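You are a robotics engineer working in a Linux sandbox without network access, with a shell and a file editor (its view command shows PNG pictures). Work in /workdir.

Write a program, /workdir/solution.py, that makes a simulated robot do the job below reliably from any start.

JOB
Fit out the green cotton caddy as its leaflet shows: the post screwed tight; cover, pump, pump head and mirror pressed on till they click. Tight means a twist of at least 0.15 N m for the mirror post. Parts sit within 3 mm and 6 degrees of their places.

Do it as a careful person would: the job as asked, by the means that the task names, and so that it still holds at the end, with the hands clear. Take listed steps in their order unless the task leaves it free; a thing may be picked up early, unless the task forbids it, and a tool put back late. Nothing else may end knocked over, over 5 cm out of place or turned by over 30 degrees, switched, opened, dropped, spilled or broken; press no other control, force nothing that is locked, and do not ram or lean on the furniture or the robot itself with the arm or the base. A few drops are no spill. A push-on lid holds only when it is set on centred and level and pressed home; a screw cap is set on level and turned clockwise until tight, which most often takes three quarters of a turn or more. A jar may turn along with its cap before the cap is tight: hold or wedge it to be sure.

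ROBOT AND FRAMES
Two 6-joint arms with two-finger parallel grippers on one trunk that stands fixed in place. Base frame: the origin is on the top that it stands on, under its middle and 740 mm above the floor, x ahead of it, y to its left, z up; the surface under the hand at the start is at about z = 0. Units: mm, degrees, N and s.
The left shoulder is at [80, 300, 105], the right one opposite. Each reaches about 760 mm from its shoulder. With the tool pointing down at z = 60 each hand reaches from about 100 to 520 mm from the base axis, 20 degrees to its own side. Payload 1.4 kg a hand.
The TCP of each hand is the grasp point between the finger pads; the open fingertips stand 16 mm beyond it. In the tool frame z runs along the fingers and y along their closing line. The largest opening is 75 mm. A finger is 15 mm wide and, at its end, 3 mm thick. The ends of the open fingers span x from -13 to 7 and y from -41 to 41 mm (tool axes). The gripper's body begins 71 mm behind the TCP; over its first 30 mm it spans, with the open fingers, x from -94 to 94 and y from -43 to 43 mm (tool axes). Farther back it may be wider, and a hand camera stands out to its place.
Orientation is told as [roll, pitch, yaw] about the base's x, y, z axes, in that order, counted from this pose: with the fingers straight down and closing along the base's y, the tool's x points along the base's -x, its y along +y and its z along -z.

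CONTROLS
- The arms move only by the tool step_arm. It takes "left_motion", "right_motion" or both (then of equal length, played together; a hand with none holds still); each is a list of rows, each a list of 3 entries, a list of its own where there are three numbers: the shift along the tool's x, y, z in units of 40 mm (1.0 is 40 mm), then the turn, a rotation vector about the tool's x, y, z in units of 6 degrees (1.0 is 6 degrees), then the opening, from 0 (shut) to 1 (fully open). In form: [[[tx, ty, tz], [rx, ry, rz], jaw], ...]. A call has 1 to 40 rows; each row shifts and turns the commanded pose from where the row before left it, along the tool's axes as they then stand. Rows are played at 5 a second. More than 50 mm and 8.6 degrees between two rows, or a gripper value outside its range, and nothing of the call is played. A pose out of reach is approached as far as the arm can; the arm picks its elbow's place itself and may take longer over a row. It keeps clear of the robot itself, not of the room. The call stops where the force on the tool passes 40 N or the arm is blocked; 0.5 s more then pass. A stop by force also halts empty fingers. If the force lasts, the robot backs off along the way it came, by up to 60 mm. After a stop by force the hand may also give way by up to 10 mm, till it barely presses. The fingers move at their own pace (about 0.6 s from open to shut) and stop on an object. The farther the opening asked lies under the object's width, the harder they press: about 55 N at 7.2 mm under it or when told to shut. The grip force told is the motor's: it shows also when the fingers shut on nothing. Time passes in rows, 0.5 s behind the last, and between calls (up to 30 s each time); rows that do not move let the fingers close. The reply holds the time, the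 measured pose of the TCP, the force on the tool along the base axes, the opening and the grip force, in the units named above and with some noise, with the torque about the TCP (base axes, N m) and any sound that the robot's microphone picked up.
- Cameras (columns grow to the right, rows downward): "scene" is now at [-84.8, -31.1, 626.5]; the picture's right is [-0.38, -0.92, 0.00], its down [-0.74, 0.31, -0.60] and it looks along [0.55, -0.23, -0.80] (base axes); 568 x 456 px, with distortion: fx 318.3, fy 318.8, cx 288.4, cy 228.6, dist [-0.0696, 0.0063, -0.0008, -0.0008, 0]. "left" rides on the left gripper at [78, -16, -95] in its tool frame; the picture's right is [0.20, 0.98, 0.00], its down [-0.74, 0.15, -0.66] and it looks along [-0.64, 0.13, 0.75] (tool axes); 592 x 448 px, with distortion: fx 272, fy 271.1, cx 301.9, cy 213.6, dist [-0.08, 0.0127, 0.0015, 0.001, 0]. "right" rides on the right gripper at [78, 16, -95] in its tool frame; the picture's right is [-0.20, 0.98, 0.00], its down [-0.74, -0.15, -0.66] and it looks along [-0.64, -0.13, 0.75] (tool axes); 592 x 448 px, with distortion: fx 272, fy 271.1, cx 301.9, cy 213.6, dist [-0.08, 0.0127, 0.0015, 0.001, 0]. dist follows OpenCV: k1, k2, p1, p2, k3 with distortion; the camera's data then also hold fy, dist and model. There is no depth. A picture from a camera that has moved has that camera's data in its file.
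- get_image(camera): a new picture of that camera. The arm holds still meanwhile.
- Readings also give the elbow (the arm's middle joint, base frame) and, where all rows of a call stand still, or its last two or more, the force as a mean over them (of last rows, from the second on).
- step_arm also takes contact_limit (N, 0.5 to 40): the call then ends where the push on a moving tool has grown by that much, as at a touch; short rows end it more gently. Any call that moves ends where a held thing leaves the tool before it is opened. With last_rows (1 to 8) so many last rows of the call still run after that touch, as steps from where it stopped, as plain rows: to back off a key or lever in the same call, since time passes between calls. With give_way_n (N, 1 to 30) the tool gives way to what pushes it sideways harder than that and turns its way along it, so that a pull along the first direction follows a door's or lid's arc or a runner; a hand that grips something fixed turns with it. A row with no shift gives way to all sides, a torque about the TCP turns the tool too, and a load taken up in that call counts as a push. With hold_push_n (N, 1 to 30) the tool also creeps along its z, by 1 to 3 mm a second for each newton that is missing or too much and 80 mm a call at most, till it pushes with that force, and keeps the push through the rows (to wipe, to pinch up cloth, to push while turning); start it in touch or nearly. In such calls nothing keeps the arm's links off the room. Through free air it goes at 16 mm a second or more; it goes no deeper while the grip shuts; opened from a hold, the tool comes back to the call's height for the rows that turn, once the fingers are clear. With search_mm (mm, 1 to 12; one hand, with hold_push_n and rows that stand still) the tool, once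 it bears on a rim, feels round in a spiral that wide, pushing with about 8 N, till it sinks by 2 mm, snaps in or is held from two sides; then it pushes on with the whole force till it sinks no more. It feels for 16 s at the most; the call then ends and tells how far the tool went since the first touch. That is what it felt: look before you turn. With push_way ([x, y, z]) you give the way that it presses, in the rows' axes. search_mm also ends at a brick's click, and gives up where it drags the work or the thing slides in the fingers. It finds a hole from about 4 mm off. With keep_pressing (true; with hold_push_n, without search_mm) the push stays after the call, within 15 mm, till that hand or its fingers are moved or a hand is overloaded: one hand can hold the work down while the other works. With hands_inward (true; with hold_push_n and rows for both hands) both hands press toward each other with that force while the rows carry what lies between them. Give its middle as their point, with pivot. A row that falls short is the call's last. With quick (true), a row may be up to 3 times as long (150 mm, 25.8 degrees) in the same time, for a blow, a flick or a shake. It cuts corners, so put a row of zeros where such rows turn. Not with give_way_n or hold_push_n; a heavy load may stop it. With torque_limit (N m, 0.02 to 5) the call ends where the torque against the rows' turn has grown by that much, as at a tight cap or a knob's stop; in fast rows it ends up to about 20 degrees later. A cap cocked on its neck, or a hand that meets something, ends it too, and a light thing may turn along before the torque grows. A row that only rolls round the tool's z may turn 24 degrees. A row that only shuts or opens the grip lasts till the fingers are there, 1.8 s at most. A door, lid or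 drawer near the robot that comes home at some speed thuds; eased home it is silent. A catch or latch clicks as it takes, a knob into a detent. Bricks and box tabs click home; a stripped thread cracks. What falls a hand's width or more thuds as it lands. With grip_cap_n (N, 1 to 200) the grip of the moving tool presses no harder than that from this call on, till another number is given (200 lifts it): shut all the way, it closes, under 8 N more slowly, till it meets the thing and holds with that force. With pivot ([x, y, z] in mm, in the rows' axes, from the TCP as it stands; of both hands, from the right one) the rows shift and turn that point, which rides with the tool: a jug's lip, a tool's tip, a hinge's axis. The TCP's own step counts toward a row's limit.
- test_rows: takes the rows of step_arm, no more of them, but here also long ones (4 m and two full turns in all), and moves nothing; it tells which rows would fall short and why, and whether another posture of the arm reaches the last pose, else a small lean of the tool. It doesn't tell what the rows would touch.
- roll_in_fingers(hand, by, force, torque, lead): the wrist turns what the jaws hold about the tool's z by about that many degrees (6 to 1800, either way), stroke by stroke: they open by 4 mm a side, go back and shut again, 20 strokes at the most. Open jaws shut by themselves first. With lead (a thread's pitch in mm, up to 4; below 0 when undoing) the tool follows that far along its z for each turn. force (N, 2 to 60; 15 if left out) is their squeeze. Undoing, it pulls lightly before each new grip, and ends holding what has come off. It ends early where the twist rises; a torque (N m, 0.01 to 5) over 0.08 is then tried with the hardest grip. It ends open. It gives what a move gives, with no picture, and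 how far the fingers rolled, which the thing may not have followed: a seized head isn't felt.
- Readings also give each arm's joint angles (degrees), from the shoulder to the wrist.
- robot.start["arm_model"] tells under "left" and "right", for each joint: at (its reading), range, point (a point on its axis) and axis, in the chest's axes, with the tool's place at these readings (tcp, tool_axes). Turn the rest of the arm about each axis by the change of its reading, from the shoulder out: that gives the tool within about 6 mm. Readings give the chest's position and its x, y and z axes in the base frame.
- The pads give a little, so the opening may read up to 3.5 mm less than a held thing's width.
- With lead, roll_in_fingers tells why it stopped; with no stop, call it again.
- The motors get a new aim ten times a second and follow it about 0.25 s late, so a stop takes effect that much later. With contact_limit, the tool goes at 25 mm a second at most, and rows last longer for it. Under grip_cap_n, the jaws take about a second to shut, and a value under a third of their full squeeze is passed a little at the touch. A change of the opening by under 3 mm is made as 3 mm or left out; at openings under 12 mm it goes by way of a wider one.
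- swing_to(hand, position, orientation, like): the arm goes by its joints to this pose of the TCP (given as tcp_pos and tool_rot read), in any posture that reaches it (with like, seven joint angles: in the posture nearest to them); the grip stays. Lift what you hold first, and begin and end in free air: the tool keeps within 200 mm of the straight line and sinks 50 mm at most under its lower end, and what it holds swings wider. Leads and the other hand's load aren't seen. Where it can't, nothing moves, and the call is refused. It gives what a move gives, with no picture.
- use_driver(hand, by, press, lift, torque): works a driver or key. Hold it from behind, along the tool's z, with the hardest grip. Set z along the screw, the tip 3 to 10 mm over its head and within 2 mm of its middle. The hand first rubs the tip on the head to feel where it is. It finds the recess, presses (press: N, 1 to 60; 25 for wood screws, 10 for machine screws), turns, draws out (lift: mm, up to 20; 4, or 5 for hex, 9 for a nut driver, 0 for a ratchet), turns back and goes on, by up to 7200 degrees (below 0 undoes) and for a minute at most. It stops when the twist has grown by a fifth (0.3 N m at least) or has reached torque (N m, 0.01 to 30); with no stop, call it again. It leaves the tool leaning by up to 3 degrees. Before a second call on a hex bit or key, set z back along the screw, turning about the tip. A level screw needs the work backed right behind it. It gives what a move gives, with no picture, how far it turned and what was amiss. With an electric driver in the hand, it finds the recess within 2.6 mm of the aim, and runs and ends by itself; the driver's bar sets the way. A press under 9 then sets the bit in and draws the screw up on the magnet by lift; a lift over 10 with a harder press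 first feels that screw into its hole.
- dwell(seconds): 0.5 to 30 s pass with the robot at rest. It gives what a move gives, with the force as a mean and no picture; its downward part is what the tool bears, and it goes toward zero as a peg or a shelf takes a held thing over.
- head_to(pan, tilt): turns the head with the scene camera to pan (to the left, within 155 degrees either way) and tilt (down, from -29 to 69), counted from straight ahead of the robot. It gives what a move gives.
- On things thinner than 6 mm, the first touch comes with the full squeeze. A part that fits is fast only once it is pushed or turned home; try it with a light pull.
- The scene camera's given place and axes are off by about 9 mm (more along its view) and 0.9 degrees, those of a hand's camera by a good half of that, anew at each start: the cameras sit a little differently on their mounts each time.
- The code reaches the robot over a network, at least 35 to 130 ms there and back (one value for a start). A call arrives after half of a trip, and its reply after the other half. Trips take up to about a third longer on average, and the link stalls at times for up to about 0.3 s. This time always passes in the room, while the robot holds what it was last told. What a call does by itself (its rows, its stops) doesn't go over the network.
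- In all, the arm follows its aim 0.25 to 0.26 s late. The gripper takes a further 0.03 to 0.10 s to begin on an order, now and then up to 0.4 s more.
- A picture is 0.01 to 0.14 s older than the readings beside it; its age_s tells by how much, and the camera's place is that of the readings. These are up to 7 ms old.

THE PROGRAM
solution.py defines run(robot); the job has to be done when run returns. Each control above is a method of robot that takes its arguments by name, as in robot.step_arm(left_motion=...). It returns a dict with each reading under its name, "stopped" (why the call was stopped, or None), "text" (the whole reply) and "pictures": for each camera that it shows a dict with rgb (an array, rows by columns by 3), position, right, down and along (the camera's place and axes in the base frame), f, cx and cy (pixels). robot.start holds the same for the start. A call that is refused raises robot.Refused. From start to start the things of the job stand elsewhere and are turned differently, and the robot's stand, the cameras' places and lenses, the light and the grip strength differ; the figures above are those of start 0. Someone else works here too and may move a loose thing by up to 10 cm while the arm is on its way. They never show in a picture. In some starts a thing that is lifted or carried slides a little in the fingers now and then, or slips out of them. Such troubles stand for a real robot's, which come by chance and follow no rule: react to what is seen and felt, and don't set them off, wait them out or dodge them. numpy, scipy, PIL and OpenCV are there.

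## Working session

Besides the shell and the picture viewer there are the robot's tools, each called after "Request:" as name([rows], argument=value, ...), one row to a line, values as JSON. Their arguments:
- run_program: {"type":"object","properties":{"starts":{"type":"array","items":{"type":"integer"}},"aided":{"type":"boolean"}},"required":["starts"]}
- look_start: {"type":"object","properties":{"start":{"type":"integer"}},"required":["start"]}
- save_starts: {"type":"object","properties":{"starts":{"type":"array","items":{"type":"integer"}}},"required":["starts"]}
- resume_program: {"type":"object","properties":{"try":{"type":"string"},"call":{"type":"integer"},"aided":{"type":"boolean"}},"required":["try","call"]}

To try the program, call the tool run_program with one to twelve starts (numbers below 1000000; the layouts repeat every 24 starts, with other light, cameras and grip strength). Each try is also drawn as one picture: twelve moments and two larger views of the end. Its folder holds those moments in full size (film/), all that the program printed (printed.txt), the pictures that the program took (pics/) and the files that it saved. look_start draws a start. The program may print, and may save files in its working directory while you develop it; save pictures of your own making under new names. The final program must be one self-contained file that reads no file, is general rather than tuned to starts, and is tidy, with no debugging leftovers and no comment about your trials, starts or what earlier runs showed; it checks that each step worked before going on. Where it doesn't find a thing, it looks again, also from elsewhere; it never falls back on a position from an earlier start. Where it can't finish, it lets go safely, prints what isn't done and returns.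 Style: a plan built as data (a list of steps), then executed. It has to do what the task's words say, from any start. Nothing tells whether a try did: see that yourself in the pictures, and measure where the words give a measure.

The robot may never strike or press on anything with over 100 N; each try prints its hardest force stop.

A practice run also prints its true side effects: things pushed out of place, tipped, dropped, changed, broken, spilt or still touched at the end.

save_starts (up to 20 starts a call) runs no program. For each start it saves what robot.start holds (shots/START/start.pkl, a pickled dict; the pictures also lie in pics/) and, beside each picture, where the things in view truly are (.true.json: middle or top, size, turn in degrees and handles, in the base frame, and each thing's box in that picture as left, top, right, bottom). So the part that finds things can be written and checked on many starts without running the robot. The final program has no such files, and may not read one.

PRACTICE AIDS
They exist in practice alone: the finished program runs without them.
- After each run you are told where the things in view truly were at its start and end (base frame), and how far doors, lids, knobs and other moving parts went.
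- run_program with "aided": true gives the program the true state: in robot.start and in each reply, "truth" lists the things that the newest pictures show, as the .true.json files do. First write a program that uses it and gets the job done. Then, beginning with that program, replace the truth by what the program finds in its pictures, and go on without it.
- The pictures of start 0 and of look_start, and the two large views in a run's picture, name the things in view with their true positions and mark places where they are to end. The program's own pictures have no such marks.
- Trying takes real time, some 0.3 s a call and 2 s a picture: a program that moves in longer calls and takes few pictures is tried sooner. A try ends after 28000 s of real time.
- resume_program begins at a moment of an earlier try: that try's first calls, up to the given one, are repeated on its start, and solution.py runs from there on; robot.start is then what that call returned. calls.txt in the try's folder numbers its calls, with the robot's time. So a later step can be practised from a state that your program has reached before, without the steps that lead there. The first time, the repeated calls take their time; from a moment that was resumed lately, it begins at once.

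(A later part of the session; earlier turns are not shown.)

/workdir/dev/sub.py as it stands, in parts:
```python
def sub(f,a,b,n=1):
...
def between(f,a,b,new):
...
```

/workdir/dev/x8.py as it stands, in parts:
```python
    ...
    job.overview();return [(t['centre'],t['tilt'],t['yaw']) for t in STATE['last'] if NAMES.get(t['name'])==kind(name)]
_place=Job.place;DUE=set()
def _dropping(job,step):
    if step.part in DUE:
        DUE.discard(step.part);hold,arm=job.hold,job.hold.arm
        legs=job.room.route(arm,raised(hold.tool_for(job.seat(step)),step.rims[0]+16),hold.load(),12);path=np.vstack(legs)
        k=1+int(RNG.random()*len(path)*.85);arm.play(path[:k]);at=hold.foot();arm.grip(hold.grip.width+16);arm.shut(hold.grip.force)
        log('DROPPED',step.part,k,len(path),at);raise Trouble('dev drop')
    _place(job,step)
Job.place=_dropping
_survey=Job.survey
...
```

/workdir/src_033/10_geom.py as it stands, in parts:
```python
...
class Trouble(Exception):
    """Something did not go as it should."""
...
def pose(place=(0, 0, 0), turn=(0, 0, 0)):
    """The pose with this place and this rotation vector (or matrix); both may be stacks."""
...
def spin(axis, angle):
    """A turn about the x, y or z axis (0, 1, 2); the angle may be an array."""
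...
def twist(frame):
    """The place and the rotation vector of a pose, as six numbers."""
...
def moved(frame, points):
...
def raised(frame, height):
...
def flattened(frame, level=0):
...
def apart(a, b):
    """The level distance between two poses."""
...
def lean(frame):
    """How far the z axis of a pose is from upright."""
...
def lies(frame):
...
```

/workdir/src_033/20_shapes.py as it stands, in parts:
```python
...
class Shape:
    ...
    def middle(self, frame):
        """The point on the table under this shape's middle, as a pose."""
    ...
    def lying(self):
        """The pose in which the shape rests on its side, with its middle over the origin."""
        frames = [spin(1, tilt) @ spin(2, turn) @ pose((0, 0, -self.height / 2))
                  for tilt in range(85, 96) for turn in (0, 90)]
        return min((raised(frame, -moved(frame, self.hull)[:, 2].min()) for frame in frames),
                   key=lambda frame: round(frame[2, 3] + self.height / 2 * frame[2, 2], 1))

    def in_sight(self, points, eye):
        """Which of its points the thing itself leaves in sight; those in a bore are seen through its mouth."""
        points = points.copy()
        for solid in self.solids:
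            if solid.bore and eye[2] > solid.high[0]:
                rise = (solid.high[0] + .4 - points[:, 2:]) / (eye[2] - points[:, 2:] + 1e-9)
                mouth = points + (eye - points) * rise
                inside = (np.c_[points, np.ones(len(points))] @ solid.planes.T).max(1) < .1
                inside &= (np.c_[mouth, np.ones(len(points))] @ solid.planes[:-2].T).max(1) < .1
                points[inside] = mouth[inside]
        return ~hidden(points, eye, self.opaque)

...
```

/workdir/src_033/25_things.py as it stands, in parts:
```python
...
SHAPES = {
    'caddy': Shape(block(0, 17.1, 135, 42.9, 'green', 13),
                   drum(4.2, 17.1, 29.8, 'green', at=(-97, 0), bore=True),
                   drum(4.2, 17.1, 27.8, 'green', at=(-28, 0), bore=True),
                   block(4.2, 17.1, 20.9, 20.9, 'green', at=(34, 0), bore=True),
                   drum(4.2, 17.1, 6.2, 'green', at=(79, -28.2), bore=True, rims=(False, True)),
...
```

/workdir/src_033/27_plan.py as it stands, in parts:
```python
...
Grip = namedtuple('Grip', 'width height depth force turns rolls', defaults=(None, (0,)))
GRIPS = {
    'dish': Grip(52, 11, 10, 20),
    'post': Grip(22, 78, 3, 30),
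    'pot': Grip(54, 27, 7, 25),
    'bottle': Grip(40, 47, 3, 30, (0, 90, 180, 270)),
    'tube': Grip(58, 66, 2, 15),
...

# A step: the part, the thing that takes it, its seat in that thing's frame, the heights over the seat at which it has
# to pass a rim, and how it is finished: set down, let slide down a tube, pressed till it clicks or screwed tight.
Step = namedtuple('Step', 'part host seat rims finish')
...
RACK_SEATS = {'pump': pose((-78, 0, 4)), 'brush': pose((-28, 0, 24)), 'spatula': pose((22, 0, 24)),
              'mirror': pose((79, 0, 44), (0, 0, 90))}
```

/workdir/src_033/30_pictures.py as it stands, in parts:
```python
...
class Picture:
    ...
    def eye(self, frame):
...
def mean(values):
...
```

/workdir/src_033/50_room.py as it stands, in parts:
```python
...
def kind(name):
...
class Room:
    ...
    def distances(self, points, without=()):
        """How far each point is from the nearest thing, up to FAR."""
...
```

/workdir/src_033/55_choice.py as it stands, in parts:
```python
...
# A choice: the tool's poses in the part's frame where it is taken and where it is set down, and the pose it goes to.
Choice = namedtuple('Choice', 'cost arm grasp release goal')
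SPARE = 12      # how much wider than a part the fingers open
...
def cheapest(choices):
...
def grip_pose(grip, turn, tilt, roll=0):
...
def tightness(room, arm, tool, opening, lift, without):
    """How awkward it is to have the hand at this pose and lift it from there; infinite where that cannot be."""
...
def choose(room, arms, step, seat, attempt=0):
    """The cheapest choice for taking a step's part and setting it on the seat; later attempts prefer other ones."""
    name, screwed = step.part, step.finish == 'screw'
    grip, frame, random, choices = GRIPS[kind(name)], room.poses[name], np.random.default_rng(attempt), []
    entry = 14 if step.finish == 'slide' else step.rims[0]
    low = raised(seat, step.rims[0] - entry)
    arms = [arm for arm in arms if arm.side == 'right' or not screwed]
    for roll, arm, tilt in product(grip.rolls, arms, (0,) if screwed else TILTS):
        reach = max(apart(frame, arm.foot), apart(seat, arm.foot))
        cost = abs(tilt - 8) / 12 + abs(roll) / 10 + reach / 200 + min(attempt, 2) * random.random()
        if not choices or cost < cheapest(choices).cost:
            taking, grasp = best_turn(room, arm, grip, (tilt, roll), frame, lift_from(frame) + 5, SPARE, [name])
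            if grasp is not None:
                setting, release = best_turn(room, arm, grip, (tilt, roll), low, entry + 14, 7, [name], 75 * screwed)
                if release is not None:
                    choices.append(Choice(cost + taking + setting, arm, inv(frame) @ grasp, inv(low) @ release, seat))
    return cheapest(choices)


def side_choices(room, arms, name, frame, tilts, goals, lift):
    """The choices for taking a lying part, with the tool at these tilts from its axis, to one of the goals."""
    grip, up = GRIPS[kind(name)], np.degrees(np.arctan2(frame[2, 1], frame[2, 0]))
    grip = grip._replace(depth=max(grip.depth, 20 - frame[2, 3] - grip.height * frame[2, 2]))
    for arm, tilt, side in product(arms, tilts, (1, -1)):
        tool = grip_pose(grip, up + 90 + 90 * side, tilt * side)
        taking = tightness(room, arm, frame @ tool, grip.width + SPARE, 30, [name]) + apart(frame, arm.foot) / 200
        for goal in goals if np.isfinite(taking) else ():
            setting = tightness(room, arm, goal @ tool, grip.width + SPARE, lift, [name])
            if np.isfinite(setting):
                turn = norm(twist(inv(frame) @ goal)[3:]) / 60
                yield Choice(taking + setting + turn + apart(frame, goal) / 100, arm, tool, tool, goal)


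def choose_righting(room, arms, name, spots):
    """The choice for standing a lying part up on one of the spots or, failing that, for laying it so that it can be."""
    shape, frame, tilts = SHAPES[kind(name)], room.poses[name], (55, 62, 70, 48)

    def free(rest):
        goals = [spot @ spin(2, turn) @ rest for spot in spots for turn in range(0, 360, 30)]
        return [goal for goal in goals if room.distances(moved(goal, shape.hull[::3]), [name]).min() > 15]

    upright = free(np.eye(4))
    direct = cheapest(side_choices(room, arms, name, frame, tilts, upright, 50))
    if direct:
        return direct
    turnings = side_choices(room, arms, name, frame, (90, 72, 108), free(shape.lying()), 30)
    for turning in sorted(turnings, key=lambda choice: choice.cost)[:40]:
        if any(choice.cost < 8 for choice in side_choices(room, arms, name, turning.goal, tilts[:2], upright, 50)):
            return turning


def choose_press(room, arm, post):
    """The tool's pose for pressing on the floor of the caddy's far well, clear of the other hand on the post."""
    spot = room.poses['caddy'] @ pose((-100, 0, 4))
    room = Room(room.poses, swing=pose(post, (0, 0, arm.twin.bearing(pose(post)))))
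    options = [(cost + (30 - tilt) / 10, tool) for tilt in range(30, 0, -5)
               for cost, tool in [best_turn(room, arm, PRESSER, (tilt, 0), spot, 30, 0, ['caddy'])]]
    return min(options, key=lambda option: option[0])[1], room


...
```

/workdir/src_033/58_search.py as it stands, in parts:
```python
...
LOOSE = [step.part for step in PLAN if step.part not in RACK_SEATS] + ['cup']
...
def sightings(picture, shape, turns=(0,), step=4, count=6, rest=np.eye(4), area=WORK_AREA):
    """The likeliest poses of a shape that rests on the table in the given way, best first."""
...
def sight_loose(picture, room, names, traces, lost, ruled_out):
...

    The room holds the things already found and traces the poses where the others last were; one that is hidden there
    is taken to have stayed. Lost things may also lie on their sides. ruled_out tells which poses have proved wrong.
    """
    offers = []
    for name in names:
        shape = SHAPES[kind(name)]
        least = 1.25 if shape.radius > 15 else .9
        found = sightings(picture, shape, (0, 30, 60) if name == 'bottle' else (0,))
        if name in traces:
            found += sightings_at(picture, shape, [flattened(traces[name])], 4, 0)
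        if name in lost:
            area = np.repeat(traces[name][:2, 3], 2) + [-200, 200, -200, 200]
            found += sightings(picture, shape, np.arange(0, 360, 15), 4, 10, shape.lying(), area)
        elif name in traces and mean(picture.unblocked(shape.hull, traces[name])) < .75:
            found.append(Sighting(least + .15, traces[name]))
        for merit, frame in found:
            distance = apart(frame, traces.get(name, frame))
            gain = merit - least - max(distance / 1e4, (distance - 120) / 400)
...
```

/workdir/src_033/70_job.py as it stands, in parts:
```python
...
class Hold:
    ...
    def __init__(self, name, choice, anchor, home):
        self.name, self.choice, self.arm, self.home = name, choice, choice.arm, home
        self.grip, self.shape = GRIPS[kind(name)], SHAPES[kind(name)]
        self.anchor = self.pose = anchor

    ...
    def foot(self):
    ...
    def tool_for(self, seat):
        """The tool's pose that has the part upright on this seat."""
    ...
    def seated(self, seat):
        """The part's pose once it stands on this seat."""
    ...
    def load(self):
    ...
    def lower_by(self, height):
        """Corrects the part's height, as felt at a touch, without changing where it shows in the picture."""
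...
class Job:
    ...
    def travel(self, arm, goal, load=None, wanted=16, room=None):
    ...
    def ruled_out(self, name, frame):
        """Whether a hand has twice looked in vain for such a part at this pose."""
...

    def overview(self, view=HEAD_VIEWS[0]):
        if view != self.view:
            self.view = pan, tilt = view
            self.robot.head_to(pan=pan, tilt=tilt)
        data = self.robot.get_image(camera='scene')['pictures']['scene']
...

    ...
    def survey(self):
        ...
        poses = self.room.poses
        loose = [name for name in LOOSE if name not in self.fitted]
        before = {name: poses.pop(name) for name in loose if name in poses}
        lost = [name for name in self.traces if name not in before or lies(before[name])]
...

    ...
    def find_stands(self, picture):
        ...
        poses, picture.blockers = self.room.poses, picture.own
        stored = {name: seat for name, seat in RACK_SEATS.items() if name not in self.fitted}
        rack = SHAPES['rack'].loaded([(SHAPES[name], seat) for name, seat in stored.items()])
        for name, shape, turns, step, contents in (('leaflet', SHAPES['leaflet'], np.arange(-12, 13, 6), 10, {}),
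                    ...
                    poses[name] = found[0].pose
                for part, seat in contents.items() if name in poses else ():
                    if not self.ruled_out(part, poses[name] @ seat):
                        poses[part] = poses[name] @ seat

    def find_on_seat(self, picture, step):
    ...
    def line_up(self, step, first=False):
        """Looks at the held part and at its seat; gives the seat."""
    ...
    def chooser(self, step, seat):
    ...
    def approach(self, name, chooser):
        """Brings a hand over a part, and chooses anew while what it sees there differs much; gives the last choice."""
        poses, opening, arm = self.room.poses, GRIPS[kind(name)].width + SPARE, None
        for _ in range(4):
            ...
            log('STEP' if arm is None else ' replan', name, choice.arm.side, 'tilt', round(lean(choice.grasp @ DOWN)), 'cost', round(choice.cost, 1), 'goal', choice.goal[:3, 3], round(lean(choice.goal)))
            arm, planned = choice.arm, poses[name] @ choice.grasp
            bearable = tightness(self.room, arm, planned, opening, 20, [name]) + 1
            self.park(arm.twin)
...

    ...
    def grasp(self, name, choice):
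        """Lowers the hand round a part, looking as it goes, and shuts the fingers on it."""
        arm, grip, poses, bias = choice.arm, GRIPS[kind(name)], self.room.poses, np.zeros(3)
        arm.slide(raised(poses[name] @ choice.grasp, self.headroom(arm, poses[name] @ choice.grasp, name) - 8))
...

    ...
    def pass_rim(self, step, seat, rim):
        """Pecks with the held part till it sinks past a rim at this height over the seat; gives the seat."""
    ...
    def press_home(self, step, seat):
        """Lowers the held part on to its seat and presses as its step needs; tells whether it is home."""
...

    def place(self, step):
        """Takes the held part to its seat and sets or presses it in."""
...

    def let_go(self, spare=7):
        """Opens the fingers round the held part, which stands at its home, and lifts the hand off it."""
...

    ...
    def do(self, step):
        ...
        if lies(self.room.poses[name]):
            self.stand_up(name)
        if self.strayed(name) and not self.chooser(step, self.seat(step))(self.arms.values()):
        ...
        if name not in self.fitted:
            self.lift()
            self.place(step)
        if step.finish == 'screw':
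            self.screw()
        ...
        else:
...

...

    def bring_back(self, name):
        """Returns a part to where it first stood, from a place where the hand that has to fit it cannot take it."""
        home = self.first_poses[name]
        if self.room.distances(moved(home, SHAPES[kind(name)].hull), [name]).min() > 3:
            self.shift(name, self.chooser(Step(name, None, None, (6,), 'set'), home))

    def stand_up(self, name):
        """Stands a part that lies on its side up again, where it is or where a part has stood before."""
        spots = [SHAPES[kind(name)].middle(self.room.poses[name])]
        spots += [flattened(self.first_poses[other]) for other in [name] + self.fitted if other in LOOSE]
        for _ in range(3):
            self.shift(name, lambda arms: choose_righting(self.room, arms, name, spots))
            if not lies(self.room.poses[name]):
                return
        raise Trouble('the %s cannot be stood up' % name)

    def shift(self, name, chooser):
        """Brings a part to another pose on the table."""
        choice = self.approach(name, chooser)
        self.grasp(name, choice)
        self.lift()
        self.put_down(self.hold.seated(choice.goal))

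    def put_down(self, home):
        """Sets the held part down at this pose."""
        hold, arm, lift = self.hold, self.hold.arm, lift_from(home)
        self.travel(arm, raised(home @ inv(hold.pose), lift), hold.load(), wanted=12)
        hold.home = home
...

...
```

```bash
cd /workdir; cat > /tmp/e.py <<'E'
exec(open('/workdir/dev/sub.py').read())
J='src/70_job.py';C='src/55_choice.py';S='src/58_search.py';P='src/27_plan.py';H='src/20_shapes.py'
sub(C,"Choice = namedtuple('Choice', 'cost arm grasp release goal')","Choice = namedtuple('Choice', 'cost arm grip grasp release goal')")
sub(C,"""                    choices.append(Choice(cost + taking + setting, arm, inv(frame) @ grasp, inv(low) @ release, seat))
""","""                    cost += taking + setting
                    choices.append(Choice(cost, arm, grip, inv(frame) @ grasp, inv(low) @ release, seat))
""")
between(C,"def side_choices(","def choose_press",'''def side_choices(room, arms, name, frame, tilts, goals, lift):
    """The choices for taking a lying part, with the tool at these tilts from its axis, to one of the goals."""
    grip, up = LYING_GRIPS[kind(name)], np.degrees(np.arctan2(frame[2, 1], frame[2, 0]))
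    for arm, tilt, side in product(arms, tilts, (1, -1)):
        tool = grip_pose(grip, up + 90 + 90 * side, tilt * side)
        taking = tightness(room, arm, frame @ tool, grip.width + SPARE, 30, [name]) + apart(frame, arm.foot) / 200
        for goal in goals if np.isfinite(taking) else ():
            setting = tightness(room, arm, goal @ tool, grip.width + SPARE, lift, [name])
            if np.isfinite(setting):
                turn = norm(twist(inv(frame) @ goal)[3:]) / 60
                yield Choice(taking + setting + turn + apart(frame, goal) / 100, arm, grip, tool, tool, goal)


def choose_righting(room, arms, step, seat, spots):
    """The choice for standing a lying part up or, failing that, for laying it so that it can be.

    It is stood on one of the spots on the table; a part from the rack, which cannot stand there, on its seat.
    """
    name, tilts = step.part, (55, 62, 70, 48)
    shape, frame = SHAPES[kind(name)], room.poses[name]

    def free(rest):
        goals = [spot @ spin(2, turn) @ rest for spot in spots for turn in range(0, 360, 30)]
        return [goal for goal in goals if room.distances(moved(goal, shape.hull[::3]), [name]).min() > 15]

    if name in RACK_SEATS:
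        upright, lift = seat @ spin(2, np.arange(0, 360, 180 if GRIPS[name].turns else 15)), step.rims[0] + 14
    else:
        upright, lift = free(np.eye(4)), 50
    direct = cheapest(side_choices(room, arms, name, frame, tilts, upright, lift))
    if direct:
        goal = seat if name in RACK_SEATS else direct.goal
        return direct._replace(release=inv(goal) @ direct.goal @ direct.release, goal=goal)
    turnings = side_choices(room, arms, name, frame, (90, 72, 108), free(shape.lying()), 30)
    for turning in sorted(turnings, key=lambda choice: choice.cost)[:40]:
        if any(choice.cost < 11 for choice in side_choices(room, arms, name, turning.goal, tilts[:2], upright, lift)):
            return turning


''')
sub(P,"""
# A step:""","""LYING_GRIPS = dict(GRIPS, post=Grip(22, 78, 8, 30), brush=Grip(23, 95, 7, 20), spatula=Grip(18, 75, 14, 15),
                   mirror=Grip(64, 48, 12, 30))

# A step:""")
between(H,"        frames = [spin(1, tilt)","    def in_sight",'''        frames = [spin(1, tilt) @ spin(2, turn) @ pose((0, 0, -self.height / 2))
                  for tilt in range(85, 96) for turn in (0, 90)]
        return min((raised(frame, -moved(frame, self.hull)[:, 2].min()) for frame in frames),
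                   key=lambda frame: round(moved(frame, self.hull)[:, 2].mean(), 1))

''')
sub(J,"self.grip, self.shape = GRIPS[kind(name)], SHAPES[kind(name)]","self.grip, self.shape = choice.grip, SHAPES[kind(name)]")
sub(J,"poses, opening, arm = self.room.poses, GRIPS[kind(name)].width + SPARE, None","poses, arm = self.room.poses, None")
sub(J,"            arm, planned = choice.arm, poses[name] @ choice.grasp\n","            arm, planned, opening = choice.arm, poses[name] @ choice.grasp, choice.grip.width + SPARE\n")
sub(J,"arm, grip, poses, bias = choice.arm, GRIPS[kind(name)], self.room.poses, np.zeros(3)","arm, grip, poses, bias = choice.arm, choice.grip, self.room.poses, np.zeros(3)")
# survey
sub(J,"""        loose = [name for name in LOOSE if name not in self.fitted]
""","""        loose = [name for name in LOOSE + list(RACK_SEATS) if name not in self.fitted + list(self.stored())]
""")
sub(J,"""        stored = {name: seat for name, seat in RACK_SEATS.items() if name not in self.fitted}
        rack =""","""        stored = self.stored()
        rack =""")
sub(J,"""                for part, seat in contents.items() if name in poses else ():
                    if not self.ruled_out(part, poses[name] @ seat):
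                        poses[part] = poses[name] @ seat
""","""                    poses.update({part: found[0].pose @ seat for part, seat in contents.items()})
""")
sub(J,"""    def overview(self""",'''    def stored(self):
        """The parts that are taken to be in the rack, and their seats there."""
        gone = self.fitted + [name for name, first in self.first_poses.items()
                              if apart(self.traces[name], first) > 20 or self.ruled_out(name, first)]
        return {name: seat for name, seat in RACK_SEATS.items() if name not in gone}

    def overview(self''')
sub(S,"""        found = sightings(picture, shape, (0, 30, 60) if name == 'bottle' else (0,))
        if name in traces:
""","""        found = sightings(picture, shape, (0, 30, 60) if name == 'bottle' else (0,)) if name in LOOSE else []
        if name in traces and name in LOOSE:
""")
between(J,"    def place(self, step):","    def let_go(",'''    def enter(self, step):
        """Takes the held part over its seat and past the rims there; gives the seat."""
        hold = self.hold
        self.travel(hold.arm, raised(hold.tool_for(self.seat(step)), step.rims[0] + 16), hold.load(), wanted=12)
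        seat = self.line_up(step, True)
        for rim in step.rims:
            seat = self.pass_rim(step, seat, rim)
        return seat

    def place(self, step):
        """Brings the held part to its seat, unless it stands there already, and sets or presses it in."""
        hold = self.hold
        hold.arm.clicked = False
        if apart(hold.home, self.seat(step)) < 5 and (hold.home - self.seat(step))[2, 3] < step.rims[-1] - 2:
            seat = self.line_up(step, True)
        else:
            self.lift()
            seat = self.enter(step)
        for _ in range(3):
            if self.press_home(step, seat):
                hold.home = hold.seated(self.seat(step))
                return self.fitted.append(step.part)
            over = (hold.foot() - seat[:3, 3])[2] - step.rims[-1]
            hold.lower_by(over * (abs(over) < 4))
            seat = self.pass_rim(step, seat, step.rims[-1])
        raise Trouble('the %s does not go home' % step.part)

''')
sub(J,"""            self.lift()
            self.place(step)
""","""            self.place(step)
""")
sub(J,"self.stand_up(name)","self.stand_up(step)")
between(J,"    def bring_back(self, name):","    def put_down(",'''    def bring_back(self, name):
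        """Returns a part to where it first stood, from a place where the hand that has to fit it cannot take it."""
        home = self.first_poses[name]
        if self.room.distances(moved(home, SHAPES[kind(name)].hull), [name]).min() > 3:
            self.grasp(name, self.approach(name, self.chooser(Step(name, None, None, (6,), 'set'), home)))
            self.lift()
            self.put_down(self.hold.seated(home))

    def stand_up(self, step):
        """Stands a lying part up again: where it is, where a part has stood before, or loosely on its seat."""
        name = step.part
        spots = [SHAPES[kind(name)].middle(self.room.poses[name])]
        spots += [flattened(self.first_poses[other]) for other in [name] + self.fitted if other in LOOSE]
        for _ in range(3):
            choice = self.approach(name, lambda arms: choose_righting(self.room, arms, step, self.seat(step), spots))
            self.grasp(name, choice)
            self.lift()
            if name in RACK_SEATS and not lies(choice.goal):
                self.hold.home = raised(self.hold.seated(self.enter(step)), 5 * (step.finish == 'press'))
                self.let_go()
            else:
                self.put_down(self.hold.seated(choice.goal))
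            if not lies(choice.goal):
                return
        raise Trouble('the %s cannot be stood up' % name)

''')
sub('dev/x8.py',"_place=Job.place;","_place=Job.enter;")
sub('dev/x8.py',"    _place(job,step)\nJob.place=","    return _place(job,step)\nJob.enter=")
E
python /tmp/e.py; cd dev; cat > q.py <<'E'
from lib import *
for n in GRIPS:F=SHAPES[n].lying();print(n,round(lean(F)),F[2,:3],'grip z',round((F@[0,0,LYING_GRIPS[n].height,1])[2],1),'depth',LYING_GRIPS[n].depth)
E
python q.py; grep -h -A40 "STEP \(pump\|mirror\)" ../runs/033_start5[589]/out.txt | grep "STEP\|push 8" | cut -c1-80
```

```text
dish 90 [-1.  0.  0.] grip z 25.5 depth 10
post 91 [-1.    0.   -0.02] grip z 10.5 depth 8
pot 90 [-1.  0.  0.] grip z 26.6 depth 7
bottle 90 [-1.  0.  0.] grip z 19.6 depth 3
tube 90 [-1.  0.  0.] grip z 28.6 depth 2
pads 90 [-1.  0.  0.] grip z 24.8 depth 8
bundle 90 [-1.  0.  0.] grip z 20.0 depth 3
pump 85 [-1.    0.    0.09] grip z 15.0 depth 9
cover 90 [-1.  0.  0.] grip z 26.6 depth 3
head 85 [-1.    0.    0.09] grip z 16.8 depth 6
lid 90 [-1.  0.  0.] grip z 28.6 depth 8
spatula 90 [-0.  1.  0.] grip z 2.0 depth 14
brush 87 [-1.    0.    0.05] grip z 11.2 depth 7
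mirror 91 [-0.    1.   -0.02] grip z 6.0 depth 12
[416 736] STEP pump right tilt 15 cost 6.6 goal [288.5 -95.4  23. ] 0
[449 792]   push 8 [-1.1  1.2  0.6] [-0.1 -1.1  6.6]
[456 800] STEP cover right tilt 10 cost 2.6 goal [290.4 -32.5  35. ] 0
[630 1025] STEP mirror right tilt 10 cost 2.7 goal [ 298.7 -159.5  109.4] 0
[654 1057]   push 8 [-1.1  0.1  1.6] [-0.2 -0.6  9.3]
[405 713] STEP pump right tilt 15 cost 6.6 goal [270.8 -71.2  23. ] 0
[442 771]   push 8 [-0.5 -0.4  0.8] [0.2 0.9 6.6]
[620 1001] STEP mirror right tilt 10 cost 2.9 goal [ 290.4 -132.   109.4] 0
[648 1034]   push 8 [-0.8 -0.   2. ] [ 3.1  2.1 11. ]
[400 743] STEP pump right tilt 15 cost 6.5 goal [257.8 -96.   23. ] 0
[431 804]   push 8 [0.3 0.  1.1] [0.3 0.6 8.9]
[437 812] STEP cover right tilt 10 cost 2.1 goal [261.8 -33.6  35. ] 0
[597 1038] STEP mirror right tilt 15 cost 2.9 goal [ 265.3 -161.7  109.4] 0
[623 1072]   push 8 [-0.1 -0.4  2.5] [-0.4  1.6 10.5]
```

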